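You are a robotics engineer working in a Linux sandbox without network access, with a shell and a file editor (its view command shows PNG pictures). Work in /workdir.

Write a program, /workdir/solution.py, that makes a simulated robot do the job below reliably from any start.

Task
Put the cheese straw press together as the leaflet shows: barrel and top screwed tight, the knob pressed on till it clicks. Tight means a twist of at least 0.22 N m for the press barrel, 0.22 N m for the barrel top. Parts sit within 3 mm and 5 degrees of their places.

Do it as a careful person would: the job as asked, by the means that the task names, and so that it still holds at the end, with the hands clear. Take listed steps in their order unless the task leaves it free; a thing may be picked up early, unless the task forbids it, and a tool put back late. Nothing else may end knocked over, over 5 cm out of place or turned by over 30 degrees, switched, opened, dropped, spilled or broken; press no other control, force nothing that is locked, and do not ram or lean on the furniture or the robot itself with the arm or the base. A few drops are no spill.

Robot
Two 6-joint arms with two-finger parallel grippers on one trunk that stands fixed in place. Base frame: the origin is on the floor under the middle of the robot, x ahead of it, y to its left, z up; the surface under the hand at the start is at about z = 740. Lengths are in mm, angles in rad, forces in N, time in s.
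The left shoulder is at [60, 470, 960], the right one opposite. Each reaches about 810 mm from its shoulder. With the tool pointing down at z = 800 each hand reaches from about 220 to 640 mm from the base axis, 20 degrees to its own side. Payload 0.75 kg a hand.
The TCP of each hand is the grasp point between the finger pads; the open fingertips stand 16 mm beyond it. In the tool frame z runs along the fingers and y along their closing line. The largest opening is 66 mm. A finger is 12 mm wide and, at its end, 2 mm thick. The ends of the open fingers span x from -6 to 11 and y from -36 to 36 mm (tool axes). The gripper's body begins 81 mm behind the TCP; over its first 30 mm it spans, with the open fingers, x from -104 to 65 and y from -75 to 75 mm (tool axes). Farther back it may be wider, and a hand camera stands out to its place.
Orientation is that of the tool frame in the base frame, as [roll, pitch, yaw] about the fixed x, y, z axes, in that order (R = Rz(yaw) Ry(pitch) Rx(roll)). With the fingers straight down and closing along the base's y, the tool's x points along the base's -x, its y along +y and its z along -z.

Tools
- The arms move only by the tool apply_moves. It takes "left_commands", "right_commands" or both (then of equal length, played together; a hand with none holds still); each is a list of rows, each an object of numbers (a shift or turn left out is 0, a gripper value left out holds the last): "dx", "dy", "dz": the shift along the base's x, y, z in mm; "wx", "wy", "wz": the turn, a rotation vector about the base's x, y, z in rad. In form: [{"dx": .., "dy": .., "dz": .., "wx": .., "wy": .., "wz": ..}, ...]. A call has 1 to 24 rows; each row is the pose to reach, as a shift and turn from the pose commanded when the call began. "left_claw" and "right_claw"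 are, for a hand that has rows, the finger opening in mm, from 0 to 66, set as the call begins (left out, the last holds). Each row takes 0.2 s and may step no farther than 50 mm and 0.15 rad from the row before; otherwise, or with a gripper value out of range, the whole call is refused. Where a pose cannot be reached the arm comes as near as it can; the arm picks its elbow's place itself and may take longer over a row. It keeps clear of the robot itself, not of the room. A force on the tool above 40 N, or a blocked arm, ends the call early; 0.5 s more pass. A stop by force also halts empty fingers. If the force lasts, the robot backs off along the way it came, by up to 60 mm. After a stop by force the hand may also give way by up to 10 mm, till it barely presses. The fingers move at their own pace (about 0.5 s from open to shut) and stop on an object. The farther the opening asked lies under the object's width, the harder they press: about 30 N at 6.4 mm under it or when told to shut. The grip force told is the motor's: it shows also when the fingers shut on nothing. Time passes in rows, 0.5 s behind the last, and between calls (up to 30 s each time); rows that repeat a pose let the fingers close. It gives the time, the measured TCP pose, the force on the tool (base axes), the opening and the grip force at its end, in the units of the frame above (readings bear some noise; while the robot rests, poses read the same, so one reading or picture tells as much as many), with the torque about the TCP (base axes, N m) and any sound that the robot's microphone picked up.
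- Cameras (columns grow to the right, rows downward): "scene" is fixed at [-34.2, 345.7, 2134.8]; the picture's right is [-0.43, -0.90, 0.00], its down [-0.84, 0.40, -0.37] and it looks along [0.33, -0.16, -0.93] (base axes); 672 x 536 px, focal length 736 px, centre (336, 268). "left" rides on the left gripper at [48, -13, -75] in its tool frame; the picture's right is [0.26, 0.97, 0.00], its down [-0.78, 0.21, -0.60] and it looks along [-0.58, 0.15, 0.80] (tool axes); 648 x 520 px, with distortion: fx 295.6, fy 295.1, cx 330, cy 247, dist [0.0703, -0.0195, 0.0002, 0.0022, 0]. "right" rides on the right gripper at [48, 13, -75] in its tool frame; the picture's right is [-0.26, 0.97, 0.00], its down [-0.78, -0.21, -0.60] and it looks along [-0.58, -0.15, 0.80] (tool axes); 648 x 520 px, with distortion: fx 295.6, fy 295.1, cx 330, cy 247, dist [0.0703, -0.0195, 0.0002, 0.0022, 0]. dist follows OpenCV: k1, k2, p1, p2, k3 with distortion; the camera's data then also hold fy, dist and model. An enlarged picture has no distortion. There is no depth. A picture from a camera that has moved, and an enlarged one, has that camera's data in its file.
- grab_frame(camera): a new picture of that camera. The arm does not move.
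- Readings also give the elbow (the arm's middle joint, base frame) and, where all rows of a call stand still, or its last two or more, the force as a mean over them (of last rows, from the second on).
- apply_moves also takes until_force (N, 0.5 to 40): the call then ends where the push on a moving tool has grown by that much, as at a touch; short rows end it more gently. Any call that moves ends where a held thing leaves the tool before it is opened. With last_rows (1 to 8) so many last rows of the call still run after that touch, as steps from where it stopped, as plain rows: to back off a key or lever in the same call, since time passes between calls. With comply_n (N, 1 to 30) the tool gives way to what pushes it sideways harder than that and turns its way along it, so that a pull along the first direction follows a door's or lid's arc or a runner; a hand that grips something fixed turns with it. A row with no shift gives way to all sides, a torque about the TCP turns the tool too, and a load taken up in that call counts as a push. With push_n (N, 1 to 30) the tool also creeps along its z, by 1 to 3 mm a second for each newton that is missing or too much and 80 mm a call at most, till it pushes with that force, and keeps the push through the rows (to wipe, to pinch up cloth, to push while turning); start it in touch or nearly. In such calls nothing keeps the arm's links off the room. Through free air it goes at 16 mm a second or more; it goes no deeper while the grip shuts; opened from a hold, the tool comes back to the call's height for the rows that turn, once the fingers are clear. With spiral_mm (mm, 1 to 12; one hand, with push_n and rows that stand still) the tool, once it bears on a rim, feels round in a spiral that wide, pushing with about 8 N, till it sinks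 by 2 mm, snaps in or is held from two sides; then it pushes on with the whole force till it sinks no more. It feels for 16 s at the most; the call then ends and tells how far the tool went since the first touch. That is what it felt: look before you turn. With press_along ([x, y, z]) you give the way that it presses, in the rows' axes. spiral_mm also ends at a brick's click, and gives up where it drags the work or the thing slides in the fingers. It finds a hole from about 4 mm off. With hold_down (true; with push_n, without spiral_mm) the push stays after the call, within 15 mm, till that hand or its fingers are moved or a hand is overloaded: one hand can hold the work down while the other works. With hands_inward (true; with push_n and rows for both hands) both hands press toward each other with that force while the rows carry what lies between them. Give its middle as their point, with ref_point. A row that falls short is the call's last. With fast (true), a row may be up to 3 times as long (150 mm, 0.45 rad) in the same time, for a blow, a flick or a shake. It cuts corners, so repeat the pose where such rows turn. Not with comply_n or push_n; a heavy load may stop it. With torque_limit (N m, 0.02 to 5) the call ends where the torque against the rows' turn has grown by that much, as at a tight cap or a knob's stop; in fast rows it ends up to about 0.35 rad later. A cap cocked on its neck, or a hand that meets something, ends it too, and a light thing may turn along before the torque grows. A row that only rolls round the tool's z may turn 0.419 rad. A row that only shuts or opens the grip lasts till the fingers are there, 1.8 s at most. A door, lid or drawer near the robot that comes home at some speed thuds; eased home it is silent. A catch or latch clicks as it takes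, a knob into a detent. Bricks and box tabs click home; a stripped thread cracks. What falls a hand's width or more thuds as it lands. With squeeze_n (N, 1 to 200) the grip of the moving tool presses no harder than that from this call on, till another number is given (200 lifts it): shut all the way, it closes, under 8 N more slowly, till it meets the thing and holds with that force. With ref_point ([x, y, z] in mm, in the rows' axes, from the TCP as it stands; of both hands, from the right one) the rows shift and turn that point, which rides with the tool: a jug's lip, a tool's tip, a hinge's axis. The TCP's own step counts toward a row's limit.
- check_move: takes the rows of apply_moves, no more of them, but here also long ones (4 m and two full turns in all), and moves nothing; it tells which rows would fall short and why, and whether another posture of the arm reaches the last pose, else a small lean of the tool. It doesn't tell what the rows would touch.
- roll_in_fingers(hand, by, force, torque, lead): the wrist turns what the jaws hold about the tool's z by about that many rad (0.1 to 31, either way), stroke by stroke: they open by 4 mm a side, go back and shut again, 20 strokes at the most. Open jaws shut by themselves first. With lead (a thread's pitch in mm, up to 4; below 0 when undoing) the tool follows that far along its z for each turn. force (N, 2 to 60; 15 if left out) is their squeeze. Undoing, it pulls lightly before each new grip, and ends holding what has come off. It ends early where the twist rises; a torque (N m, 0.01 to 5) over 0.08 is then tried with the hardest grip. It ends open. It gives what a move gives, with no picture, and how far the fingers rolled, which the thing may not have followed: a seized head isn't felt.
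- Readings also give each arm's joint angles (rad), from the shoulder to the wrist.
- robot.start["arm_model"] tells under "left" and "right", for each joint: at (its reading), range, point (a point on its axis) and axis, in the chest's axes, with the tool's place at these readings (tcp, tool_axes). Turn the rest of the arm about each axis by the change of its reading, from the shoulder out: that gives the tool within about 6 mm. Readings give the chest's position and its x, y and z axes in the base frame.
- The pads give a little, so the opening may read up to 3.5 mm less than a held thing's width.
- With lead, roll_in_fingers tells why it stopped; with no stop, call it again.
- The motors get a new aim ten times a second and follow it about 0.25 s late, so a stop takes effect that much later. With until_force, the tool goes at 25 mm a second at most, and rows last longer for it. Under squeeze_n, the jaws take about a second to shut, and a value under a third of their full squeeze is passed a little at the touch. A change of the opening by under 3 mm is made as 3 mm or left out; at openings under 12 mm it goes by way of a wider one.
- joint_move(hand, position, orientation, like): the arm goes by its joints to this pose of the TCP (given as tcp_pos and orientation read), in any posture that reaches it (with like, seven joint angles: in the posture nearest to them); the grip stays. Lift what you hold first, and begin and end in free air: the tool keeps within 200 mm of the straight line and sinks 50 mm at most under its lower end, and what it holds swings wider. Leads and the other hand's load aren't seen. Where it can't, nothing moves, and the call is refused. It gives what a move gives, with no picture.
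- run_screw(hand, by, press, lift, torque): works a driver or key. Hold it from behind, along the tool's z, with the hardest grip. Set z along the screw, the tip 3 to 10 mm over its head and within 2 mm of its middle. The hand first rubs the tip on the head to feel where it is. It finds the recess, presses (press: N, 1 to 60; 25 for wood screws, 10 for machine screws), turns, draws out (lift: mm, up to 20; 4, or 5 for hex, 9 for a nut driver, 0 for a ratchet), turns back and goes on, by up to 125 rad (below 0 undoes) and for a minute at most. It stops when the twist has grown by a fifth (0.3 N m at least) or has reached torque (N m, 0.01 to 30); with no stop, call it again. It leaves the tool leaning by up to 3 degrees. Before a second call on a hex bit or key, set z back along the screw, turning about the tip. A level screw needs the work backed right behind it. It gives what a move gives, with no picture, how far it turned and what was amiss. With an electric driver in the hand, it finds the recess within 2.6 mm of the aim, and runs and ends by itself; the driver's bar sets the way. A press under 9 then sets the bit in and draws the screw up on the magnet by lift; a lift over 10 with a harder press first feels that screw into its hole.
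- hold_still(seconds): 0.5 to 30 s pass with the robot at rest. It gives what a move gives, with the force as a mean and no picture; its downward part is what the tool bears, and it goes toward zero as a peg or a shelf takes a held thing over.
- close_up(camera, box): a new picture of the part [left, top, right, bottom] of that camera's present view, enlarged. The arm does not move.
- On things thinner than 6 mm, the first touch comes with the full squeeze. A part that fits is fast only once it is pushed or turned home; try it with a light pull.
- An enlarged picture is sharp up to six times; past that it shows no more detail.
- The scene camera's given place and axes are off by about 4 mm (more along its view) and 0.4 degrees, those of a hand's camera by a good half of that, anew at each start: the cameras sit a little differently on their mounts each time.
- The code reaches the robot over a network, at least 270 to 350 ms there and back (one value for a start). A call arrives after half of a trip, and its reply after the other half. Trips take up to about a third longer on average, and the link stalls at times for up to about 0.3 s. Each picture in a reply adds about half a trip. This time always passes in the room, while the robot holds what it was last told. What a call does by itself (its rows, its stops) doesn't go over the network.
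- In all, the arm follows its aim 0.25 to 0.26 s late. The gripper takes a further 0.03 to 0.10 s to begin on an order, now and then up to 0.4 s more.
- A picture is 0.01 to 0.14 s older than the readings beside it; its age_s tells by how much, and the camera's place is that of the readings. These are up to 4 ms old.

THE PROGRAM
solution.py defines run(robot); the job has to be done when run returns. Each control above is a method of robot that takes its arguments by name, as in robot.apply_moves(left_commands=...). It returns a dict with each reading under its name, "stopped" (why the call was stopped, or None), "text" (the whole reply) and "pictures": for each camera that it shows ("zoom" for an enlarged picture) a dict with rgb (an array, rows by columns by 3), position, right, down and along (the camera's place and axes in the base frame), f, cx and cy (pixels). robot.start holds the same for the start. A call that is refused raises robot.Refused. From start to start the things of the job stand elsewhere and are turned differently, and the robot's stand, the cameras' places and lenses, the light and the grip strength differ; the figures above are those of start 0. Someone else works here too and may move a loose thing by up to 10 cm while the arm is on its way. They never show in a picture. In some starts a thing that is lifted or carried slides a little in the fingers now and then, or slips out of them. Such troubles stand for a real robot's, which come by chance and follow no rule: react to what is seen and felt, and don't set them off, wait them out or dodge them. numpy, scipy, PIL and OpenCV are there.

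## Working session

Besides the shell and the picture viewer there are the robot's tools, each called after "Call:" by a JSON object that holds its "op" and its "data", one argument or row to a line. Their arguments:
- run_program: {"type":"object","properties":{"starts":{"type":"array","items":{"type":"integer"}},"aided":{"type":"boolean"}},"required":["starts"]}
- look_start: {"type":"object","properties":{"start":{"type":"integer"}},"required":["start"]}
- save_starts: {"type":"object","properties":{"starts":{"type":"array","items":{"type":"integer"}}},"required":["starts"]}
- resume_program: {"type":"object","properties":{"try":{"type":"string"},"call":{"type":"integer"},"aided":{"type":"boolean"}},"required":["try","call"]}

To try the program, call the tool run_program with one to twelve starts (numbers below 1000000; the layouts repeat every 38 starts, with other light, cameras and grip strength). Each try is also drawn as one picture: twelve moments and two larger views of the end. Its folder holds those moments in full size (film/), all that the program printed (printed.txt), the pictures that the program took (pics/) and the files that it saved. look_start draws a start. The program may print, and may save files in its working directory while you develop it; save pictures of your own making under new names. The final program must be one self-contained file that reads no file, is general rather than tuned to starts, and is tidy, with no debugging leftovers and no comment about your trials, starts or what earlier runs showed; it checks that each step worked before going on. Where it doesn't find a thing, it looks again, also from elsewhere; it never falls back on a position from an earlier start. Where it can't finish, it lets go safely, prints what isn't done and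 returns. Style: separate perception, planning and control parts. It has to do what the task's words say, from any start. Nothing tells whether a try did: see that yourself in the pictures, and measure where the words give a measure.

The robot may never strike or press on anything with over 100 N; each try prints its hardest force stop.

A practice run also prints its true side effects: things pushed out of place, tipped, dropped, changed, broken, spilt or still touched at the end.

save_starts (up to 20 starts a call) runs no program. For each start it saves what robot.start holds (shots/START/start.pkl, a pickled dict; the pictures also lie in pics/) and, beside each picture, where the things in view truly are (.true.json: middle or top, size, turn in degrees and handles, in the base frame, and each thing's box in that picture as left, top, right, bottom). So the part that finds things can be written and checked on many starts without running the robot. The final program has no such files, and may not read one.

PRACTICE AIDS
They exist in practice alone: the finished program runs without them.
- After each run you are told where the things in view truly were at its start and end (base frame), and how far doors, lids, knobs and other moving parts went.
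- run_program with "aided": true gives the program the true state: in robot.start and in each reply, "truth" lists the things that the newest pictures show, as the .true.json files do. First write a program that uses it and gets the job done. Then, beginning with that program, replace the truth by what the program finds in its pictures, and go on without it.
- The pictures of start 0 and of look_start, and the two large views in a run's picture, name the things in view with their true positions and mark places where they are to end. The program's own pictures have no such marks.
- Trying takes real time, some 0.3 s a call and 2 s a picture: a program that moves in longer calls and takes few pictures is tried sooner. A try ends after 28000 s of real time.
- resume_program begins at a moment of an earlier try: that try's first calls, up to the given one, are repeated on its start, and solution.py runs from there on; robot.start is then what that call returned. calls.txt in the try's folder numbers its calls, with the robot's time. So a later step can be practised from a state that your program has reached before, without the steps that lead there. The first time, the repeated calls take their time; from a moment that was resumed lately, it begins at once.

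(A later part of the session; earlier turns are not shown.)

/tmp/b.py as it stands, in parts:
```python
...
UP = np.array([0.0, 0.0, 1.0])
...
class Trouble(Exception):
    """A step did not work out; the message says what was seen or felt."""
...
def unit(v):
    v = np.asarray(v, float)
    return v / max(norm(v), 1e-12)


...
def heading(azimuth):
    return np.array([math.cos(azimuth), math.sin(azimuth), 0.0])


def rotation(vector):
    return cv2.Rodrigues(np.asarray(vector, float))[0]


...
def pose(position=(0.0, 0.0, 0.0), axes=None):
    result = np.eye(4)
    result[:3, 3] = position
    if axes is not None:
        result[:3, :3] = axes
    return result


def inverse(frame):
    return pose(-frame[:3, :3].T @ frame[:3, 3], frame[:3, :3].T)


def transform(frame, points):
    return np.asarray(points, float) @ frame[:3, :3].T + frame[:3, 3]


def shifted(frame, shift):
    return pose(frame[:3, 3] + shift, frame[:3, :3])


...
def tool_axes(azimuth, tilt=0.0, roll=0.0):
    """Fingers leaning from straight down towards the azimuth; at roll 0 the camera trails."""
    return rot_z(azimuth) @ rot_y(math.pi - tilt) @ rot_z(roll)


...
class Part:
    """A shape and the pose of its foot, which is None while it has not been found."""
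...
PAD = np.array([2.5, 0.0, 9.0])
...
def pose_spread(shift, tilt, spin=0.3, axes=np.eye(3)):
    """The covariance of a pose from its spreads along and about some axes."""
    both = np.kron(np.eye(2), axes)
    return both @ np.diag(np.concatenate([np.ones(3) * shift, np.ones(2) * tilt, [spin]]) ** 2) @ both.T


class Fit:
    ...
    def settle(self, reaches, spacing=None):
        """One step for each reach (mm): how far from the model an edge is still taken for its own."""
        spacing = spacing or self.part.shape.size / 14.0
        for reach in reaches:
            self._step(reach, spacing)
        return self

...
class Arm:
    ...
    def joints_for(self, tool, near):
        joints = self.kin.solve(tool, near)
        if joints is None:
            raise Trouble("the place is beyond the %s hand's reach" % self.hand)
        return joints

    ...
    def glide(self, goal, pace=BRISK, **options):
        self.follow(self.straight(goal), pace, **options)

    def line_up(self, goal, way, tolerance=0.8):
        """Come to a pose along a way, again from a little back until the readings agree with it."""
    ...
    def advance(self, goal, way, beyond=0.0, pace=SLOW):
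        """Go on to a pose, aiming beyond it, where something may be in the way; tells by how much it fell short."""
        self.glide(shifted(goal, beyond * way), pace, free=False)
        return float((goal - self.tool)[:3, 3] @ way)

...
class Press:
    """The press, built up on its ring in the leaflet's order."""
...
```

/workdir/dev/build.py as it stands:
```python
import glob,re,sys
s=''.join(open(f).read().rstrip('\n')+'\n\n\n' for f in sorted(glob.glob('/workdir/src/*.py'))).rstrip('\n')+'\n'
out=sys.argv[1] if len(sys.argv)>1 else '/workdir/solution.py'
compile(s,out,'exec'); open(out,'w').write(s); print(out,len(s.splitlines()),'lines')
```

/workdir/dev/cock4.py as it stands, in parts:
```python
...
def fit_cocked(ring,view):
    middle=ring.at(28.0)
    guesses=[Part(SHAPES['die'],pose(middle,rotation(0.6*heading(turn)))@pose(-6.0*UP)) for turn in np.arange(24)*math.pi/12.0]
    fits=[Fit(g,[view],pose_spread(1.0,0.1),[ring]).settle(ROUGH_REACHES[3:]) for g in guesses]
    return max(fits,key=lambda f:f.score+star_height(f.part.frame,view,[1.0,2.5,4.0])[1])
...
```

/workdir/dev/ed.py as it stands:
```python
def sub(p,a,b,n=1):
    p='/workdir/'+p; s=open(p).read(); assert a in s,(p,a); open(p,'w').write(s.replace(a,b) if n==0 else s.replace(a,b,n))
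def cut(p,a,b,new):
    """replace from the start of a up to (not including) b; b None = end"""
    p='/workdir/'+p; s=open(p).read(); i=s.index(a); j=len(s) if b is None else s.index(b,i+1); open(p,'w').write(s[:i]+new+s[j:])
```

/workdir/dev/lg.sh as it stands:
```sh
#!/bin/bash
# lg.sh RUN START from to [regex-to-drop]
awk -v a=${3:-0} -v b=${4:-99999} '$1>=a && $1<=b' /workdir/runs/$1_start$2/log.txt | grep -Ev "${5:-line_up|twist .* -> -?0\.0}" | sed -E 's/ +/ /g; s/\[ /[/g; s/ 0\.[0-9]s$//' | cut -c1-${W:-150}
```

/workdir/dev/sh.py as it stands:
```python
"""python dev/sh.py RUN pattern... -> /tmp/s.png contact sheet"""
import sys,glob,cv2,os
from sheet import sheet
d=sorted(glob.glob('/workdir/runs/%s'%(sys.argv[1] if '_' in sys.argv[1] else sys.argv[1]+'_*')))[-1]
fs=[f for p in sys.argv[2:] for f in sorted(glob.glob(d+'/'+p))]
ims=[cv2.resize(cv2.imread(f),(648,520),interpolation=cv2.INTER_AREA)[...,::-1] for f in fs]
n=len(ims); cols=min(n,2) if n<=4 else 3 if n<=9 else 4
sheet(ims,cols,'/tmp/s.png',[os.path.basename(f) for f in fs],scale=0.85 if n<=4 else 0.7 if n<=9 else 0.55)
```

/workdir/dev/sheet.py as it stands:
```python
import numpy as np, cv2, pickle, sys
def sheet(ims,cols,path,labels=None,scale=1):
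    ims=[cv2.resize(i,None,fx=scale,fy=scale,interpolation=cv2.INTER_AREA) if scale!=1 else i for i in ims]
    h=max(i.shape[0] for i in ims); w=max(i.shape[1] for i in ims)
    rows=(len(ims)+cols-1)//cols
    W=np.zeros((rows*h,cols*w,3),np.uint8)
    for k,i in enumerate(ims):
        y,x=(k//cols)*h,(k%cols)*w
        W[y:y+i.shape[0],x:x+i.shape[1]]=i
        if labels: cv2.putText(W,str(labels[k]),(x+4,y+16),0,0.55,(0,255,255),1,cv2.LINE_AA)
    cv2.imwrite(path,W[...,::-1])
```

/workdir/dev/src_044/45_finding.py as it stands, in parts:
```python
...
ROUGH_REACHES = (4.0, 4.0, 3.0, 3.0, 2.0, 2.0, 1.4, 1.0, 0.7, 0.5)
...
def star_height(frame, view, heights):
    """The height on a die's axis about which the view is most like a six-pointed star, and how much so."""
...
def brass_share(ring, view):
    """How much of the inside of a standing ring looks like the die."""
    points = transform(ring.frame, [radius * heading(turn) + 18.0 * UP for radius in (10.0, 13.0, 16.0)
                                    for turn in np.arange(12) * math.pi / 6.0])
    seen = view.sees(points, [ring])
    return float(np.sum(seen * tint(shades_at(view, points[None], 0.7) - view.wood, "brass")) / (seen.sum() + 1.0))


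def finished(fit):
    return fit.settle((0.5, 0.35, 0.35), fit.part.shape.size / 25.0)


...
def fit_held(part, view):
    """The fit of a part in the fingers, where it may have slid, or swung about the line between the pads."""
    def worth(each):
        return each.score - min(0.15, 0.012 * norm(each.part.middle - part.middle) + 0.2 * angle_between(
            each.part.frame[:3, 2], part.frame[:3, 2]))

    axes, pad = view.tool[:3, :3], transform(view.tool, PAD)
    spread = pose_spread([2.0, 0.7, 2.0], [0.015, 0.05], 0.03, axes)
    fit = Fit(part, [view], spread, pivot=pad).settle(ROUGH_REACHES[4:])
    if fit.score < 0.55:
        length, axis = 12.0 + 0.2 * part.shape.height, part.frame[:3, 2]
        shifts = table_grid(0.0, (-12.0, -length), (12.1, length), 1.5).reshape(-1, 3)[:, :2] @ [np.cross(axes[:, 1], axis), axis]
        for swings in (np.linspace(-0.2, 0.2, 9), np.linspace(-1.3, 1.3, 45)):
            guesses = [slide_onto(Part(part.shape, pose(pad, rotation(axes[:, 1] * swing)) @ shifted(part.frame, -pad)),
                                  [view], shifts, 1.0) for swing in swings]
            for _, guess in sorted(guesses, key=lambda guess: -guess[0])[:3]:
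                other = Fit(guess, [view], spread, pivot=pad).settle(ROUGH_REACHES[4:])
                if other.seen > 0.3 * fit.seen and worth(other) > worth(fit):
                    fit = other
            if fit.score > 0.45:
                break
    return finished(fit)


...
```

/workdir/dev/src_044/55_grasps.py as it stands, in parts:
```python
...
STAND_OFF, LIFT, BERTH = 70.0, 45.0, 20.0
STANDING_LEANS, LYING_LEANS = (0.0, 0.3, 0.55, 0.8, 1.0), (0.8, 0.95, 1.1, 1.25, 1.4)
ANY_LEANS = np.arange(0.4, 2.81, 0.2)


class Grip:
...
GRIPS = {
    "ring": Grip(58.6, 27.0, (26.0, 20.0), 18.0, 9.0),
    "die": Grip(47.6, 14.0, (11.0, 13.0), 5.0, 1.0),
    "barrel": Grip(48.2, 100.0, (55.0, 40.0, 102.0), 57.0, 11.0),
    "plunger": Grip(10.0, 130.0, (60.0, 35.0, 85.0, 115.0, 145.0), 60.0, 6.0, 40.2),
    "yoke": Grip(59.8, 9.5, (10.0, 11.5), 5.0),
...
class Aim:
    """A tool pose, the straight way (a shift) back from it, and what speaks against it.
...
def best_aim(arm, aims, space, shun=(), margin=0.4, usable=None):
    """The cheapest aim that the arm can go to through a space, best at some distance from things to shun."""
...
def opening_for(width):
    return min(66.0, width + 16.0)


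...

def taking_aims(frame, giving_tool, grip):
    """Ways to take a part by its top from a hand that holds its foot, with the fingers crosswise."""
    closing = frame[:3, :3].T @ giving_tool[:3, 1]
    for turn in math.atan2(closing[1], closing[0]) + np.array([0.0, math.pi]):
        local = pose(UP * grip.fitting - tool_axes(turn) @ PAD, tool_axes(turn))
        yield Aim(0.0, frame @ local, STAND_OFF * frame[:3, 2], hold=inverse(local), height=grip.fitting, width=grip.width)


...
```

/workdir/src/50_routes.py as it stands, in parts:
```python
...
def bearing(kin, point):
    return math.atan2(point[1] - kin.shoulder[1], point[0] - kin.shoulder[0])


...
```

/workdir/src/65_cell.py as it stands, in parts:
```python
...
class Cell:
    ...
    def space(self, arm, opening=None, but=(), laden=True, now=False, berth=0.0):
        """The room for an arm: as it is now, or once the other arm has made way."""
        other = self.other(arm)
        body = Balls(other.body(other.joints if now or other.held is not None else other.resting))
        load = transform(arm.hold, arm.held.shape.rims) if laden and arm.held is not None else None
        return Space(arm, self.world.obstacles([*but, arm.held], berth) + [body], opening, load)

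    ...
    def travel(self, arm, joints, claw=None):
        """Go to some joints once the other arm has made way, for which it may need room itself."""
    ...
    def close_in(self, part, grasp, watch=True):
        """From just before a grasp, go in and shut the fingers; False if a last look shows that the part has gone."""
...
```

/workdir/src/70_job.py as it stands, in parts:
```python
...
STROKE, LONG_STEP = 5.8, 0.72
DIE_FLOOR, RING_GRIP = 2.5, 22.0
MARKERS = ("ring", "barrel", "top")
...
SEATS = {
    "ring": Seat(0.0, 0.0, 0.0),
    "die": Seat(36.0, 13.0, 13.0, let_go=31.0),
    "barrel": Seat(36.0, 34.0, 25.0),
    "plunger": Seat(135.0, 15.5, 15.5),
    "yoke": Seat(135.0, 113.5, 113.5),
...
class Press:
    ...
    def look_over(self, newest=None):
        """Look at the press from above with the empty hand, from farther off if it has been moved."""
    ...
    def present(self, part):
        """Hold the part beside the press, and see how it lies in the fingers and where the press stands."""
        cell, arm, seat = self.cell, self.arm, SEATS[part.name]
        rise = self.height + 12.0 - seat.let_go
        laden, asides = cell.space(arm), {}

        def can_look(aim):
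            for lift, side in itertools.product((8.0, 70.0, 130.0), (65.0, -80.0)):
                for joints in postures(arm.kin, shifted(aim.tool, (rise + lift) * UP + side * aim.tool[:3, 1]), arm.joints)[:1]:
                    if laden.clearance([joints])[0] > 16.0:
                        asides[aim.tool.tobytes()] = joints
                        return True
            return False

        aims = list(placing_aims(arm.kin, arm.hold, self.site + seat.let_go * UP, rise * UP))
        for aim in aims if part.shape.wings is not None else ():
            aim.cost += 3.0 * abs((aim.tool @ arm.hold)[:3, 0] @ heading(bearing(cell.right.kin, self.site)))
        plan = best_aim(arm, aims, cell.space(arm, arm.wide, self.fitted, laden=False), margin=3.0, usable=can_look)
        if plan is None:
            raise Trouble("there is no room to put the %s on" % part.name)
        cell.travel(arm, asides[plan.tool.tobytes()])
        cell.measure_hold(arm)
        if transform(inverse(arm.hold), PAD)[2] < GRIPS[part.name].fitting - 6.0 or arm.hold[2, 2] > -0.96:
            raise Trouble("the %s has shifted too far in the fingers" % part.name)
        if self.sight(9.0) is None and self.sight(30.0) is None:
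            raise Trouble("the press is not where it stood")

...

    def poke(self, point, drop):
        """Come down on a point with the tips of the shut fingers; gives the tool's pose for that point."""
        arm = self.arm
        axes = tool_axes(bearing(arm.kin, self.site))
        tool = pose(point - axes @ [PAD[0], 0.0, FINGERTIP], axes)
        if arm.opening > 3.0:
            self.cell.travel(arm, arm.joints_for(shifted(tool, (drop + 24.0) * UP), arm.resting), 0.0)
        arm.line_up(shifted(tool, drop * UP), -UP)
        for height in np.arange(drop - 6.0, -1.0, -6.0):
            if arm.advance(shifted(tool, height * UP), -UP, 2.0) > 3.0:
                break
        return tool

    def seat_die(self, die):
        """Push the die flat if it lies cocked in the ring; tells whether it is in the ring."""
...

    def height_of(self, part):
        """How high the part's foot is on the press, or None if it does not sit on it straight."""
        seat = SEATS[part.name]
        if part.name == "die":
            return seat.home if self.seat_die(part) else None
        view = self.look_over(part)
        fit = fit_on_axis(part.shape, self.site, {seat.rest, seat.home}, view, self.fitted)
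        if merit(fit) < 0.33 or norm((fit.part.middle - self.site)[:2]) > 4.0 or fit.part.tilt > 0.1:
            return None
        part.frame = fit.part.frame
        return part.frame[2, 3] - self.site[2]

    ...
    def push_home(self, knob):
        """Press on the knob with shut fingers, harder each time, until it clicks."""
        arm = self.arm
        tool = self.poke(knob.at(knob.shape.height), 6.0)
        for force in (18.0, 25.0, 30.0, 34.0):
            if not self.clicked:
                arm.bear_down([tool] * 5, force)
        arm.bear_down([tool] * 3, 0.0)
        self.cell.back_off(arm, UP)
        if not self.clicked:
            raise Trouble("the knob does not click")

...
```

View /tmp/s.png

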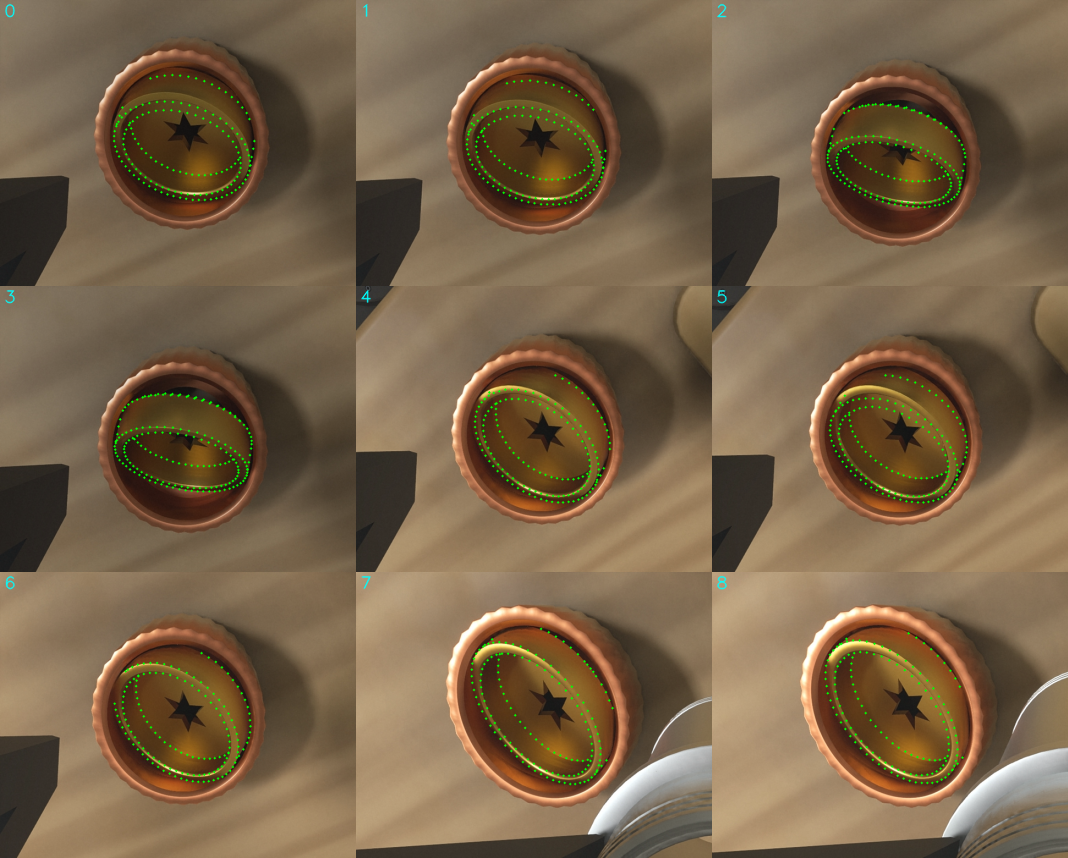

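```bash
cd /workdir && cp -r src dev/src_047 && python - <<'E'
import sys; sys.path.insert(0,'dev')
from ed import *
sub('src/45_finding.py','''        for swings in (np.linspace(-0.2, 0.2, 9), np.linspace(-1.3, 1.3, 45)):''','''        for swings, tries in ((np.linspace(-0.2, 0.2, 9), 9), (np.linspace(-1.3, 1.3, 45), 3)):''')
sub('src/45_finding.py','''key=lambda guess: -guess[0])[:3]:
                other = Fit(guess, [view], spread, pivot=pad)''','''key=lambda guess: -guess[0])[:tries]:
                other = Fit(guess, [view], spread, pivot=pad)''')
sub('src/45_finding.py','''def finished(fit):''','''def fit_cocked(ring, view):
    """The likeliest pose of a die that is wedged aslant in a ring, and how star-like its hole then looks."""
    frames = [pose(ring.at(28.0), rotation(0.6 * heading(turn))) @ pose(-6.0 * UP) for turn in np.arange(24) * math.pi / 12.0]
    fits = [Fit(Part(SHAPES["die"], frame), [view], pose_spread(1.0, 0.1), [ring]).settle(ROUGH_REACHES[3:]) for frame in frames]
    fit, worth = max(((fit, star_height(fit.part.frame, view, (1.0, 2.5, 4.0))[1]) for fit in fits),
                     key=lambda entry: entry[0].score + entry[1])
    return fit.part.frame, worth


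def finished(fit):''')
sub('src/55_grasps.py','''def taking_aims(''','''def pinching_aims(die):
    """Ways to take a tilted die by the highest part of its wall."""
    up = die.frame[2, :3]
    for spin, roll in itertools.product((0.0, 0.35, -0.35), (0.5 * math.pi, -0.5 * math.pi)):
        turn = math.atan2(up[1], up[0]) + spin
        axes = tool_axes(turn + roll)
        local = pose((die.shape.radius - DIE_WALL / 2.0) * heading(turn) + 12.0 * UP - axes @ PAD, axes)
        yield Aim(abs(spin), die.frame @ local, STAND_OFF * die.frame[:3, 2], hold=inverse(local), width=DIE_WALL)


def taking_aims(''')
sub('src/55_grasps.py','''ANY_LEANS = np.arange(0.4, 2.81, 0.2)
''','''ANY_LEANS = np.arange(0.4, 2.81, 0.2)
DIE_WALL = 3.2
''')
cut('src/70_job.py','    def poke(self','    def height_of(','''    def pull_out(self, die):
        """Lift a die that is wedged in the ring out of it."""
        cell, arm = self.cell, self.arm
        arm.wide = opening_for(DIE_WALL)
        plan = best_aim(arm, pinching_aims(die), cell.space(arm, arm.wide, [die, *self.fitted]))
        if plan is not None:
            cell.travel(arm, plan.before, arm.wide)
            cell.close_in(die, plan, watch=False)
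            arm.glide(shifted(arm.tool, 30.0 * unit(die.frame[:3, 2] + UP)), SLOW)

    def holds_die(self, die):
        """Whether the die lies in the ring; one that is cocked there is taken out."""
        ring, view = self.parts["ring"], self.look_over(die)
        if brass_share(ring, view) < 0.5:
            return False
        die.frame = pose(self.site + SEATS["die"].home * UP)
        height, flat = star_height(die.frame, view, np.arange(-5.0, 30.0))
        frame, cocked = fit_cocked(ring, view)
        if flat > min(0.65, cocked) and height < 6.5:
            return True
        die.frame = frame
        self.pull_out(die)
        raise Trouble("the die lay cocked in the ring")

''')
sub('src/70_job.py','self.seat_die(part)','self.holds_die(part)')
sub('src/70_job.py','DIE_FLOOR, RING_GRIP = 2.5, 22.0','RING_GRIP = 22.0')
sub('src/70_job.py','''        tool = self.poke(knob.at(knob.shape.height), 6.0)
''','''        axes = tool_axes(bearing(arm.kin, self.site))
        tool = pose(knob.at(knob.shape.height) - axes @ [PAD[0], 0.0, FINGERTIP], axes)
        self.cell.travel(arm, arm.joints_for(shifted(tool, 30.0 * UP), arm.resting), 0.0)
        arm.line_up(shifted(tool, 6.0 * UP), -UP)
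        arm.advance(tool, -UP, 2.0)
''')
sub('src/70_job.py','''        if transform(inverse(arm.hold), PAD)[2] < GRIPS[part.name].fitting - 6.0 or arm.hold[2, 2] > -0.96:''','''        too_deep = GRIPS[part.name].fitting - transform(inverse(arm.hold), PAD)[2]
        if too_deep > (6.0 if seat.let_go == seat.rest else 3.0) or arm.hold[2, 2] > -0.96:''')
E
grep -n "def tool_axes" -A6 src/*.py; grep -n "def cut" -A8 dev/ed.py; sed -n '/def pull_out/,/def height_of/p' src/70_job.py | tail -8; (python dev/helds.py 0 & python dev/helds.py 1; wait) 2>&1 | cut -c1-160
```

```text
src/00_geometry.py:126:def tool_axes(azimuth, tilt=0.0, roll=0.0):
src/00_geometry.py-127-    """Fingers leaning from straight down towards the azimuth; at roll 0 the camera trails."""
src/00_geometry.py-128-    return rot_z(azimuth) @ rot_y(math.pi - tilt) @ rot_z(roll)
src/00_geometry.py-129-
src/00_geometry.py-130-
3:def cut(p,a,b,new):
4-    """replace from the start of a up to (not including) b; b None = end"""
5-    p='/workdir/'+p; s=open(p).read(); i=s.index(a); j=len(s) if b is None else s.index(b,i+1); open(p,'w').write(s[:i]+new+s[j:])
        frame, cocked = fit_cocked(ring, view)
        if flat > min(0.65, cocked) and height < 6.5:
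            return True
        die.frame = frame
        self.pull_out(die)
        raise Trouble("the die lay cocked in the ring")

    def height_of(self, part):
030_start11/fits/220_fit_held_plunger.pkl 0.61 [ 1.9 -0.2  4.9] prior [ 2.  -1.6  5.7] tilt 0/1/1
031_start10/fits/177_fit_held_plunger.pkl 0.36 [ 26.1  -8.8 -11. ] prior [27.3 -6.5 -9.8] tilt 95/96/88
039_start39/fits/169_fit_held_plunger.pkl 0.60 [ 4.9  2.  26. ] prior [ 4.9  1.6 26.9] tilt 2/2/0
039_start39/fits/183_fit_held_plunger.pkl 0.68 [4.7 4.5 2.8] prior [ 3.7  4.9 27. ] tilt 2/8/1
039_start39/fits/251_fit_held_plunger.pkl 0.55 [ 7.9 -0.4  2.5] prior [ 4.4  0.2 -2.6] tilt 96/90/96
039_start48/fits/246_fit_held_plunger.pkl 0.36 [10.1 24.3 -2.7] prior [ 7.8 25.5 -2.3] tilt 97/98/96
040_start56/fits/472_fit_held_collar.pkl 0.57 [ 2.8 -8.7 -0.9] prior [ 2.5 -5.6 -0.8] tilt 1/0/0
042_start86/fits/282_fit_held_plunger.pkl 0.32 [ 7.9 25.5 -2.1] prior [ 7.5 24.8 -1.7] tilt 97/97/96
505
031_start10/fits/175_fit_held_plunger.pkl 0.35 [ 5.3 27.3 -3.6] prior [ 6.4 28.  -2.3] tilt 97/99/97
039_start39/fits/180_fit_held_plunger.pkl 0.74 [5.1 7.7 4.2] prior [ 3.2  0.9 27.6] tilt 1/10/1
039_start39/fits/186_fit_held_plunger.pkl 0.38 [ 3.7  0.5 42.8] prior [-20.4  -0.5  19.6] tilt 97/108/76
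039_start48/fits/248_fit_held_plunger.pkl 0.43 [ 24.7  11.8 -10.6] prior [26.6 12.5 -9.9] tilt 96/97/89
042_start86/fits/285_fit_held_plunger.pkl 0.47 [ 22.2 -20.1 -10.7] prior [ 23.5 -18.4  -9. ] tilt 96/98/90
045_start76/fits/188_fit_held_barrel.pkl 0.46 [-0.8  0.1 -6.4] prior [-3.4  2.2 -1. ] tilt 1/1/0
505
```

```bash
cd /workdir && W=170 dev/lg.sh 042 86 270 300 | head -50; grep -n '"plunger"' -A4 src/20_shapes.py | head -12; python dev/sh.py 042_start86 'f27*plunger*' 'f28*plunger*'
```

```text
 272 #118 plan_fitting_grasp die left 0.4 [0. 14. 0.] [0.4 0.7 1.3 -0.1 1.2 0. ]
 275 #120 refit die 0.68/0.68 [525.9 276.9 739.3] err [2.8 -4.1 -0.7] tilt 1.4/0
 275 #120 plan_fitting_grasp die left 0.2 [0. 14. 0.] [0.4 0.7 1.4 -0.1 1.1 0. ]
 279 #123 still die True 0.73 [-0. 0.1 -0.4]
 282 #124 advance left z 762 [-0.5 0.1 -0.6] [] F [0.9 -0.6 1.3] Mz 0.03 op 63.1
 284 #125 grip left True 46.8 47.6 N 33.1
 288 #128 fit_held die 0.72/0.72 [515.7 208.6 791.5] err [2.7 -3.4 -1.5] tilt 0.5/2
 288 #128 hold left [-0.4 -0.3 13.5] lean 0.5
 288 #129 fit_upright ring 0.67/0.67 [476.8 156.4 739.1] err [1.8 -3.6 -0.9] tilt 0.0/0
173:    Shape("plunger", "white", (0, 96, 88, 80),
174-          [(0, 0), (20.1, 0), (20.1, 12), (5, 12), (5, 152), (4, 152), (4, 162.3), (2.5, 164), (0, 164)],
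175-          drums=[(20, 0, 12), (5, 12, 164)]),
176-    Shape("yoke", "black", (0,), [(24.8, 0), (29.9, 0), (29.9, 10), (24.8, 10)],
177-          wings=[(28, -10.5), (61.5, -6.7), (61.5, 6.7), (28, 10.5)]),
```

View /tmp/s.png

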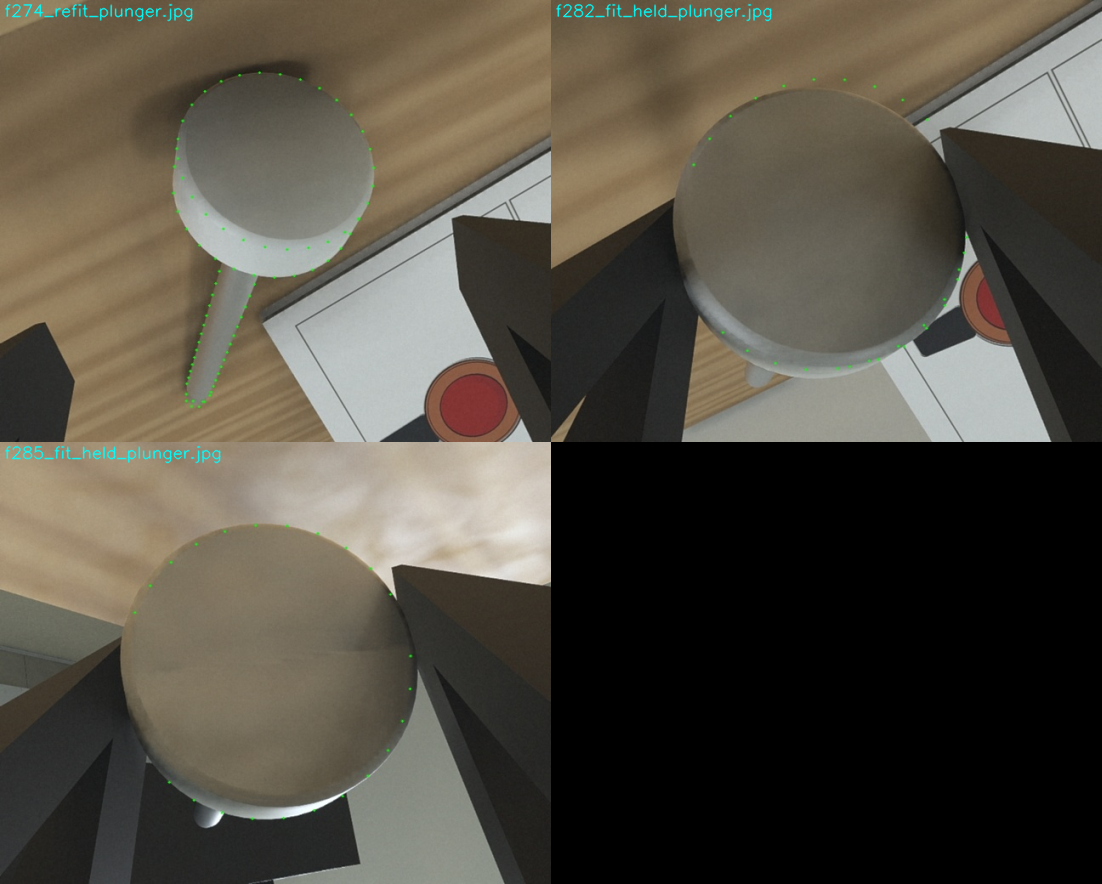

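```bash
cd /workdir && cat > solution.py <<'E'
import sys; sys.path.insert(0,'/workdir/dev')
from live import *
import live
N=int(os.getcwd().split('start')[-1])
TILT={88:0.5,89:0.55,90:-0.5}
if N in TILT:
    _sink=Press.sink
    def sink(s,tool,seat,feel):
        if s.arm.held.name=='die' and not ST.get('cocked'):
            ST['cocked']=1; arm=s.arm
            t=shifted(tool,(seat.let_go+7)*UP); p=transform(t,PAD)
            t=pose(p,rotation(t[:3,1]*TILT[N]))@shifted(t,-p)
            arm.glide(shifted(t,12*UP)); arm.advance(t,-UP); return True
        return _sink(s,tool,seat,feel)
    Press.sink=sink
E
python dev/build.py /tmp/b.py && python dev/unused.py /tmp/b.py
```

```text
/tmp/b.py 2969 lines
long []
```

Call:
{"op": "run_program", "data": {
  "starts": [88,89,90,92,93,94,95,114],
  "aided": true
}}

```text
start 88: the program ran to its end; ended at 1425 s after 664 calls; force stops 0; side effects: none; picture: runs/048_start88/film.png
truly, at the start (base frame, mm): press foot ring middle [435.0, 97.0, 758.0], turned -90.0 degrees; star die middle [531.0, 338.0, 756.0], turned -107.0 degrees; plunger middle [457.0, 3.0, 822.0], turned -17.0 degrees; finger yoke middle [471.0, 184.0, 745.0], turned 5.0 degrees; stop collar middle [417.0, -145.0, 759.0], turned 160.0 degrees; press barrel middle [321.0, 434.0, 805.0], turned 111.0 degrees; barrel top middle [551.0, 84.0, 748.0], turned -176.0 degrees; palm knob middle [502.0, -205.0, 765.0], turned -37.0 degrees; maple board middle [415.0, -209.0, 745.0], turned -80.0 degrees; maple board middle [397.0, 419.0, 745.0], turned -89.0 degrees
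truly, at the end (base frame, mm): press foot ring middle [324.0, 111.0, 758.0], turned 175.0 degrees; plunger middle [324.0, 111.0, 837.0], turned -30.0 degrees; finger yoke middle [324.0, 111.0, 858.0], turned -42.0 degrees; stop collar middle [324.0, 111.0, 889.0], turned 118.0 degrees; press barrel middle [324.0, 111.0, 820.0], turned -27.0 degrees; barrel top middle [324.0, 111.0, 871.0], turned 142.0 degrees; palm knob middle [324.0, 111.0, 923.0], turned 87.0 degrees; maple board middle [397.0, 419.0, 745.0], turned -89.0 degrees
 306 Trouble with the die: the die lay cocked in the ring.
 704 The barrel is tight at 0.36 N m.
 806 Trouble with the yoke: the left hand was stopped: stopped in row 6 (left hand): the held thing left the tool.
1208 The top is tight at 0.41 N m.
1420 The press is put together.
1425 cpu 44 calls 664 MB 239

start 89: the program ran to its end; ended at 352 s after 164 calls; force stops 0; side effects: none; picture: runs/048_start89/film.png
truly, at the start (base frame, mm): press foot ring middle [435.0, 250.0, 758.0], turned -93.0 degrees; star die middle [331.0, 196.0, 746.0], turned -75.0 degrees; plunger middle [391.0, -289.0, 753.0], turned 136.0 degrees; finger yoke middle [462.0, 660.0, 755.0], turned -177.0 degrees; stop collar middle [443.0, 83.0, 749.0], turned -126.0 degrees; press barrel middle [340.0, 338.0, 795.0], turned 148.0 degrees; barrel top middle [548.0, 267.0, 748.0], turned 43.0 degrees; palm knob middle [417.0, 144.0, 755.0], turned -34.0 degrees; maple board middle [439.0, -57.0, 745.0], turned -93.0 degrees; maple board middle [410.0, 579.0, 745.0], turned -78.0 degrees
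truly, at the end (base frame, mm): press foot ring middle [437.0, 168.0, 758.0], turned -101.0 degrees; star die middle [436.0, 169.0, 768.0], turned -81.0 degrees; plunger middle [391.0, -289.0, 753.0], turned 136.0 degrees; finger yoke middle [462.0, 660.0, 755.0], turned -177.0 degrees; stop collar middle [443.0, 83.0, 749.0], turned -126.0 degrees; press barrel middle [340.0, 338.0, 795.0], turned 148.0 degrees; barrel top middle [548.0, 267.0, 748.0], turned 43.0 degrees; palm knob middle [490.0, 367.0, 755.0], turned -5.0 degrees; maple board middle [410.0, 579.0, 745.0], turned -78.0 degrees
 298 Trouble with the die: the die lay cocked in the ring.
 305 Trouble with the die: the die lay cocked in the ring.
 312 Trouble with the die: the die lay cocked in the ring.
 320 Trouble with the die: the die lay cocked in the ring.
 327 Trouble with the die: the die lay cocked in the ring.
 334 Trouble with the die: the die lay cocked in the ring.
 342 Trouble with the die: the die lay cocked in the ring.
 342 Stopping: the die could not be put on.  Not done: die, barrel, plunger, yoke, top, collar, knob.
 352 cpu 35 calls 164 MB 235

start 90: the program ran to its end; ended at 1274 s after 586 calls; force stops 0; side effects: none; picture: runs/048_start90/film.png
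truly, at the start (base frame, mm): press foot ring middle [465.0, 195.0, 758.0], turned -73.0 degrees; star die middle [504.0, 331.0, 746.0], turned -141.0 degrees; plunger middle [421.0, 95.0, 822.0], turned -170.0 degrees; finger yoke middle [560.0, 469.0, 755.0], turned -156.0 degrees; stop collar middle [559.0, -91.0, 759.0], turned 129.0 degrees; press barrel middle [359.0, 317.0, 795.0], turned 47.0 degrees; barrel top middle [354.0, -108.0, 758.0], turned -45.0 degrees; palm knob middle [525.0, 60.0, 755.0], turned 134.0 degrees; maple board middle [430.0, -110.0, 745.0], turned -89.0 degrees
truly, at the end (base frame, mm): press foot ring middle [289.0, 179.0, 758.0], turned -156.0 degrees; star die middle [289.0, 180.0, 759.0], turned 118.0 degrees; plunger middle [289.0, 179.0, 837.0], turned -174.0 degrees; finger yoke middle [288.0, 179.0, 858.0], turned 153.0 degrees; stop collar middle [289.0, 179.0, 889.0], turned 135.0 degrees; press barrel middle [289.0, 179.0, 820.0], turned -50.0 degrees; barrel top middle [289.0, 179.0, 871.0], turned -52.0 degrees; palm knob middle [289.0, 179.0, 923.0], turned 124.0 degrees; maple board middle [458.0, 525.0, 745.0], turned -87.0 degrees
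 284 Trouble with the die: the left hand cannot go straight on from here.
 659 The barrel is tight at 0.36 N m.
1067 The top is tight at 0.35 N m.
1269 The press is put together.
1274 cpu 36 calls 586 MB 244

start 92: the program ran to its end; ended at 1327 s after 618 calls; force stops 0; side effects: none; picture: runs/048_start92/film.png
truly, at the start (base frame, mm): press foot ring middle [426.0, 109.0, 758.0], turned -91.0 degrees; star die middle [516.0, 214.0, 746.0], turned -31.0 degrees; plunger middle [466.0, -213.0, 832.0], turned -63.0 degrees; finger yoke middle [394.0, 554.0, 753.0], turned -11.0 degrees; stop collar middle [593.0, -257.0, 752.0], turned -88.0 degrees; press barrel middle [595.0, 289.0, 766.0], turned 87.0 degrees; barrel top middle [360.0, 32.0, 748.0], turned 176.0 degrees; palm knob middle [308.0, -91.0, 765.0], turned -145.0 degrees; maple board middle [420.0, -169.0, 745.0], turned -90.0 degrees
truly, at the end (base frame, mm): press foot ring middle [402.0, 111.0, 758.0], turned -162.0 degrees; plunger middle [402.0, 111.0, 837.0], turned -13.0 degrees; finger yoke middle [402.0, 111.0, 858.0], turned -22.0 degrees; stop collar middle [402.0, 111.0, 889.0], turned 143.0 degrees; press barrel middle [402.0, 111.0, 820.0], turned 1.0 degrees; barrel top middle [402.0, 111.0, 871.0], turned 176.0 degrees; palm knob middle [402.0, 111.0, 923.0], turned -126.0 degrees; maple board middle [364.0, 423.0, 745.0], turned -93.0 degrees
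 640 The barrel is tight at 0.44 N m.
1073 The top is tight at 0.37 N m.
1322 The press is put together.
1327 cpu 51 calls 618 MB 239

start 93: the program ran to its end; ended at 1201 s after 545 calls; force stops 0; side effects: none; picture: runs/048_start93/film.png
truly, at the start (base frame, mm): press foot ring middle [421.0, 280.0, 758.0], turned -57.0 degrees; star die middle [329.0, 642.0, 756.0], turned -86.0 degrees; plunger middle [289.0, -54.0, 832.0], turned -13.0 degrees; finger yoke middle [519.0, 518.0, 755.0], turned -134.0 degrees; stop collar middle [536.0, 124.0, 754.0], turned -114.0 degrees; press barrel middle [460.0, 739.0, 805.0], turned -74.0 degrees; barrel top middle [531.0, 358.0, 748.0], turned -1.0 degrees; palm knob middle [360.0, 120.0, 765.0], turned 108.0 degrees; maple board middle [439.0, 6.0, 745.0], turned -102.0 degrees; maple board middle [427.0, 626.0, 745.0], turned -80.0 degrees; leaflet middle [755.0, 318.0, 873.0], turned -86.0 degrees
truly, at the end (base frame, mm): press foot ring middle [331.0, 219.0, 758.0], turned -141.0 degrees; finger yoke middle [331.0, 219.0, 858.0], turned 162.0 degrees; stop collar middle [331.0, 219.0, 889.0], turned -31.0 degrees; press barrel middle [331.0, 219.0, 820.0], turned 144.0 degrees; barrel top middle [331.0, 219.0, 871.0], turned -48.0 degrees; palm knob middle [331.0, 219.0, 923.0], turned 114.0 degrees; maple board middle [427.0, 626.0, 745.0], turned -80.0 degrees
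 309 Trouble with the barrel: the left hand was stopped: stopped in row 6 (left hand): the held thing left the tool.
 667 The barrel is tight at 0.35 N m.
1093 The top is tight at 0.33 N m.
1196 The press is put together.
1201 cpu 57 calls 545 MB 236

start 94: the program ran to its end; ended at 1310 s after 596 calls; force stops 0; side effects: none; picture: runs/048_start94/film.png
truly, at the start (base frame, mm): press foot ring middle [441.0, 119.0, 758.0], turned -63.0 degrees; star die middle [464.0, 335.0, 756.0], turned 0.0 degrees; plunger middle [607.0, -55.0, 832.0], turned -32.0 degrees; finger yoke middle [412.0, 488.0, 755.0], turned 13.0 degrees; stop collar middle [569.0, 78.0, 749.0], turned -10.0 degrees; press barrel middle [598.0, 227.0, 795.0], turned -42.0 degrees; barrel top middle [349.0, 72.0, 748.0], turned -19.0 degrees; palm knob middle [518.0, -238.0, 765.0], turned -122.0 degrees; maple board middle [451.0, -139.0, 745.0], turned -96.0 degrees; maple board middle [421.0, 428.0, 745.0], turned -90.0 degrees
truly, at the end (base frame, mm): press foot ring middle [433.0, 116.0, 758.0], turned -123.0 degrees; star die middle [432.0, 116.0, 759.0], turned -82.0 degrees; plunger middle [432.0, 116.0, 837.0], turned 8.0 degrees; finger yoke middle [433.0, 116.0, 858.0], turned -45.0 degrees; stop collar middle [433.0, 116.0, 889.0], turned 112.0 degrees; press barrel middle [433.0, 116.0, 820.0], turned -127.0 degrees; barrel top middle [433.0, 116.0, 871.0], turned 22.0 degrees; palm knob middle [432.0, 116.0, 923.0], turned -66.0 degrees; maple board middle [421.0, 428.0, 745.0], turned -90.0 degrees
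 625 The barrel is tight at 0.42 N m.
1089 The top is tight at 0.34 N m.
1304 The press is put together.
1310 cpu 40 calls 596 MB 237

start 95: the program ran to its end; ended at 1261 s after 567 calls; force stops 0; side effects: none; picture: runs/048_start95/film.png
truly, at the start (base frame, mm): press foot ring middle [416.0, 160.0, 758.0], turned -77.0 degrees; star die middle [354.0, 323.0, 746.0], turned 108.0 degrees; plunger middle [550.0, -108.0, 832.0], turned 76.0 degrees; finger yoke middle [479.0, 412.0, 755.0], turned -49.0 degrees; stop collar middle [404.0, -216.0, 759.0], turned 21.0 degrees; press barrel middle [575.0, 267.0, 795.0], turned 109.0 degrees; barrel top middle [307.0, 117.0, 748.0], turned -118.0 degrees; palm knob middle [341.0, -153.0, 765.0], turned -19.0 degrees; maple board middle [438.0, -99.0, 745.0], turned -92.0 degrees; maple board middle [357.0, 499.0, 745.0], turned -92.0 degrees
truly, at the end (base frame, mm): press foot ring middle [399.0, 150.0, 758.0], turned 161.0 degrees; star die middle [399.0, 150.0, 759.0], turned -17.0 degrees; plunger middle [399.0, 150.0, 837.0], turned 85.0 degrees; finger yoke middle [400.0, 151.0, 858.0], turned -18.0 degrees; stop collar middle [399.0, 150.0, 889.0], turned 101.0 degrees; press barrel middle [399.0, 150.0, 820.0], turned -39.0 degrees; barrel top middle [399.0, 150.0, 871.0], turned -59.0 degrees; palm knob middle [399.0, 150.0, 923.0], turned 51.0 degrees; maple board middle [357.0, 499.0, 745.0], turned -92.0 degrees
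 597 The barrel is tight at 0.38 N m.
1052 The top is tight at 0.35 N m.
1256 The press is put together.
1261 cpu 39 calls 567 MB 238

start 114: the program ran to its end; ended at 1167 s after 542 calls; force stops 0; side effects: none; picture: runs/048_start114/film.png
truly, at the start (base frame, mm): press foot ring middle [461.0, 154.0, 758.0], turned -87.0 degrees; star die middle [545.0, 423.0, 756.0], turned -83.0 degrees; plunger middle [382.0, -104.0, 832.0], turned -62.0 degrees; finger yoke middle [393.0, 593.0, 755.0], turned 165.0 degrees; stop collar middle [383.0, 134.0, 749.0], turned -165.0 degrees; press barrel middle [573.0, 252.0, 795.0], turned -56.0 degrees; barrel top middle [392.0, 252.0, 748.0], turned 139.0 degrees; palm knob middle [569.0, -10.0, 765.0], turned -165.0 degrees; maple board middle [450.0, -100.0, 745.0], turned -92.0 degrees; maple board middle [459.0, 514.0, 745.0], turned -74.0 degrees
truly, at the end (base frame, mm): press foot ring middle [438.0, 157.0, 758.0], turned -141.0 degrees; star die middle [438.0, 157.0, 759.0], turned -169.0 degrees; plunger middle [438.0, 157.0, 837.0], turned -112.0 degrees; finger yoke middle [439.0, 157.0, 858.0], turned 142.0 degrees; stop collar middle [438.0, 157.0, 889.0], turned -20.0 degrees; press barrel middle [438.0, 157.0, 820.0], turned -134.0 degrees; barrel top middle [438.0, 157.0, 871.0], turned 0.0 degrees; palm knob middle [438.0, 157.0, 923.0], turned -137.0 degrees; maple board middle [459.0, 514.0, 745.0], turned -74.0 degrees
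 226 The die does not go in; trying again.
 568 The barrel is tight at 0.50 N m.
 978 The top is tight at 0.37 N m.
1162 The press is put together.
1167 cpu 42 calls 542 MB 236
```

```bash
cd /workdir; W=170 dev/lg.sh 048 88 270 330; echo; W=170 dev/lg.sh 048 89 285 306; echo; W=170 dev/lg.sh 048 90 262 300; echo; W=170 dev/lg.sh 048 114 205 250
```

```text
 271 #108 fit_held die 0.73/0.73 [389. 146.4 795.3] err [3. -1.5 -1.7] tilt 0.6/1
 271 #108 hold left [-0.7 0.1 13.7] lean 0.3
 271 #109 fit_upright ring 0.67/0.67 [338.2 106.6 738.6] err [3.2 -1.4 -1.4] tilt 0.0/0
 284 #114 advance left z 797 [1.7 -1.1 0.8] [] F [-1.5 1.8 1. ] Mz 0.01 op 46.9
 290 #118 fit_upright ring 0.47/0.47 [338.2 106.6 738.6] err [3.1 -1.4 -1.4] tilt 0.0/0
 290 #118 fit_upright ring 0.63/0.63 [338.3 106.6 738.6] err [3.3 -1.4 -1.4] tilt 0.0/0
 303 #122 advance left z 791 [0.7 0.2 0.9] [] F [5.6 -7.1 -2.4] Mz -0.03 op 19.6
 304 #123 grip left True 3.1 3.2 N 32.2
 306 #124 >>> Trouble with the die: the die lay cocked in the ring.
 306 #124 recover
 312 #127 stand
 312 #128 fit_held die 0.70/0.70 [341.6 103.2 860.2] err [2.7 -0.9 -1.6] tilt 29.4/30
 312 #128 hold left [-13.4 17.6 14.1] lean 1.7
 316 #130 fit_held die 0.65/0.65 [285.4 -1.4 785.9] err [3.4 -1.3 -2.2] tilt 0.6/1
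 316 #130 hold left [-13.4 17.7 14. ] lean 2.1
 323 #133 advance left z 782 [0.4 0.1 -0.3] [] F [0.6 -1.4 1. ] Mz 0.01 op 3.1
 325 #134 advance left z 771 [0.4 -0.2 -0.1] [] F [0.9 -1.3 1.3] Mz 0.01 op 3.1
 327 #135 advance left z 762 [0.3 -0.6 -0.7] [1.5] F [0.9 -1.1 3.8] Mz 0.04 op 3.1

 291 #126 advance left z 798 [-0.6 0.5 0.4] [] F [-7.2 6.1 1. ] Mz -0.01 op 46.6
 298 #130 fit_upright ring 0.48/0.48 [431.4 168.3 738.8] err [-5.6 0.3 -1.2] tilt 0.0/0
 298 #130 fit_upright ring 0.65/0.65 [431.4 168.2 738.7] err [-5.6 0.2 -1.3] tilt 0.0/0
 298 #130 >>> Trouble with the die: the die lay cocked in the ring.
 298 #130 recover
 305 #135 fit_upright ring 0.38/0.38 [432.5 168.1 738.5] err [-4.5 0. -1.5] tilt 0.1/0
 305 #135 fit_upright ring 0.63/0.63 [431.5 168.1 738.8] err [-5.5 0.1 -1.2] tilt 0.0/0
 305 #135 >>> Trouble with the die: the die lay cocked in the ring.
 305 #135 recover

 263 #106 advance left z 763 [0. 0.1 1.5] [] F [0.5 -0.5 1.5] Mz 0.00 op 65.9
 265 #107 advance left z 763 [0.2 0.4 -0.3] [2.5] F [-2.2 1.1 1.5] Mz 0.03 op 65.9
 267 #108 grip left True 46.2 47.6 N 33.1
 272 #111 fit_held die 0.74/0.74 [356.5 211.9 797. ] err [3.6 -1.1 0. ] tilt 0.8/2
 272 #111 hold left [0.4 0.5 13.9] lean 0.8
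 272 #112 fit_upright ring 0.67/0.67 [308.5 171.3 739.7] err [3.5 -1.7 -0.3] tilt 0.0/0
 284 #117 >>> Trouble with the die: the left hand cannot go straight on from here.
 284 #117 recover
 290 #120 stand
 290 #121 fit_held die 0.74/0.74 [308.2 171.1 850.5] err [4.2 -0.9 0.5] tilt 0.1/1
 290 #121 hold left [0.5 0.4 13.8] lean 0.9
 293 #123 fit_held die 0.74/0.74 [488.2 225.7 784.1] err [4.2 -1.3 -0.9] tilt 0.1/1
 293 #123 hold left [0.4 0.5 14. ] lean 0.8
 298 #125 advance left z 782 [-0.1 1. -0.3] [] F [1.4 -0.8 0.8] Mz 0.04 op 46.2
 300 #126 advance left z 771 [-0.6 1.1 -2. ] [] F [-3.2 1.4 0.9] Mz 0.02 op 46.2

 205 #84 still die True 0.73 [0.3 0.1 -0.6]
 208 #85 advance left z 772 [-1.6 -0.2 -3.6] [] F [0.9 -0.1 1.2] Mz -0.04 op 65.9
 210 #86 grip left True 46.4 47.6 N 32.4
 216 #89 fit_held die 0.72/0.72 [409.8 91.9 794.1] err [-0.1 1.9 -1.9] tilt 0.4/1
 216 #89 hold left [-1.7 -0.4 11.2] lean 0.3
 216 #90 fit_upright ring 0.71/0.71 [460.9 156.5 738.3] err [-0.2 2.5 -1.7] tilt 0.0/0
 226 #94 advance left z 790 [0.5 -0.9 3.1] [0.] F [-1.2 0.7 7.8] Mz -0.05 op 46.4
 226 #94 >>> The die does not go in; trying again.
 230 #97 fit_held die 0.74/0.74 [412. 91.9 793.9] err [-0.9 1.9 -1.1] tilt 0.2/1
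 230 #97 hold left [-1.7 -0.4 11.1] lean 0.5
 230 #98 fit_upright ring 0.71/0.71 [460.7 156.3 738.4] err [-0.3 2.3 -1.6] tilt 0.0/0
 244 #104 advance left z 790 [0.4 -1.1 3.1] [0.] F [1.2 0.1 9.5] Mz -0.03 op 46.4
 248 #106 advance left z 790 [0.7 -1.1 2.9] [2.] F [-1.2 1.3 14.4] Mz -0.18 op 46.4
 248 #106 feel_in True
```

```bash
cd /workdir && cat dev/off.py; cat > dev/cock5.py <<'E'
from off import *
import live
cell,press=None,None
E
sed -n 1,40p src/10_kinematics.py | head -60; grep -n "^def postures" -A14 src/*.py
```

```text
"""Offline cell built from a run's saved world (for planner tests)."""
from live import *
import json
class Fake:
    Refused=RuntimeError
    def __init__(s,st): s.start=st
def offline(n,pkl=None):
    st=pickle.load(open('/workdir/shots/%d/start.pkl'%n,'rb')); c=Cell(Fake(st)); Cell.calibrate(c)
    for a in c.arms: a.joints=a.resting.copy()
    if pkl:
        name,a,k,now=pickle.load(open(pkl,'rb')); c.world=a[2]; c.world.fitted=[]
    return c
# ======================================================================================
# Models: the arms
# ======================================================================================

class Kinematics:
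    """One arm: where its joint readings put the tool, given the errors of its build."""

    UPPER_ARM = np.array([59.55, 0.0, 300.0])
    FOREARM = 300.0
    HAND = 199.8
    REAL_JOINTS = [0, 1, 3, 4, 5, 6]

    def __init__(self, start, hand):
        model = start["arm_model"][hand]
        chest = np.round(start["chest position"], 0)
        self.read_stand = pose(chest + model["point"][1])
        self.sense = float(np.sign(model["axis"][0][2]))
        self.low, self.high = np.array(model["range"])[self.REAL_JOINTS].T
        tool = pose(chest + model["tcp"], orthonormal(np.array(model["tool_axes"]).T))
        self.read_mount = inverse(tool) @ picture_pose(start["pictures"][hand])
        self.set_errors(np.zeros(18))

    def set_errors(self, errors):
        """Six joint offsets, the arm's place on the trunk and the camera's place on its mount."""
        self.offset = errors[:6]
        self.stand = self.read_stand @ nudge(errors[6:12])
        self.shoulder = self.stand[:3, 3]
        self.mount = self.read_mount @ nudge(errors[12:18])

    def chain(self, joints):
        """The six joint axes, the elbow, the wrist and the tool's pose."""
        q = joints + self.offset
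        waist = self.stand[:3, :3] @ rot_z(self.sense * q[0])
        upper = waist @ rot_y(q[1])
        fore = upper @ rot_y(q[2])
        rolled = fore @ rot_z(self.sense * q[3])
        tool = rolled @ rot_y(q[4]) @ rot_z(self.sense * q[5])
        elbow = self.shoulder + upper @ self.UPPER_ARM
        wrist = elbow + fore[:, 2] * self.FOREARM
        axes = np.array([self.sense * waist[:, 2], waist[:, 1], waist[:, 1], self.sense * fore[:, 2],
src/50_routes.py:37:def postures(kin, tool, near):
src/50_routes.py-38-    """The usable ways to reach a pose, the one nearest to given joints first."""
src/50_routes.py-39-    found = []
src/50_routes.py-40-    for side in (1.0, -1.0):
src/50_routes.py-41-        joints = kin.solve(tool, np.array([0.0, 0.0, 0.0, 0.0, side, 0.0]))
src/50_routes.py-42-        if (joints is not None and kin.room(joints).min() > 0.03 and joints[2] > 0.42
src/50_routes.py-43-                and abs(joints[4]) > WRIST_GAP and abs(joints[3]) < 2.0):
src/50_routes.py-44-            found.append(joints)
src/50_routes.py-45-    return sorted(found, key=lambda joints: travel_cost(near, joints))
src/50_routes.py-46-
src/50_routes.py-47-
src/50_routes.py-48-def travel_cost(a, b):
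src/50_routes.py-49-    return float(np.abs(a - b) @ [1.0, 1.0, 1.0, 0.6, 0.6, 0.25]) + 2.0 * (a[4] * b[4] < 0)
src/50_routes.py-50-
src/50_routes.py-51-
```

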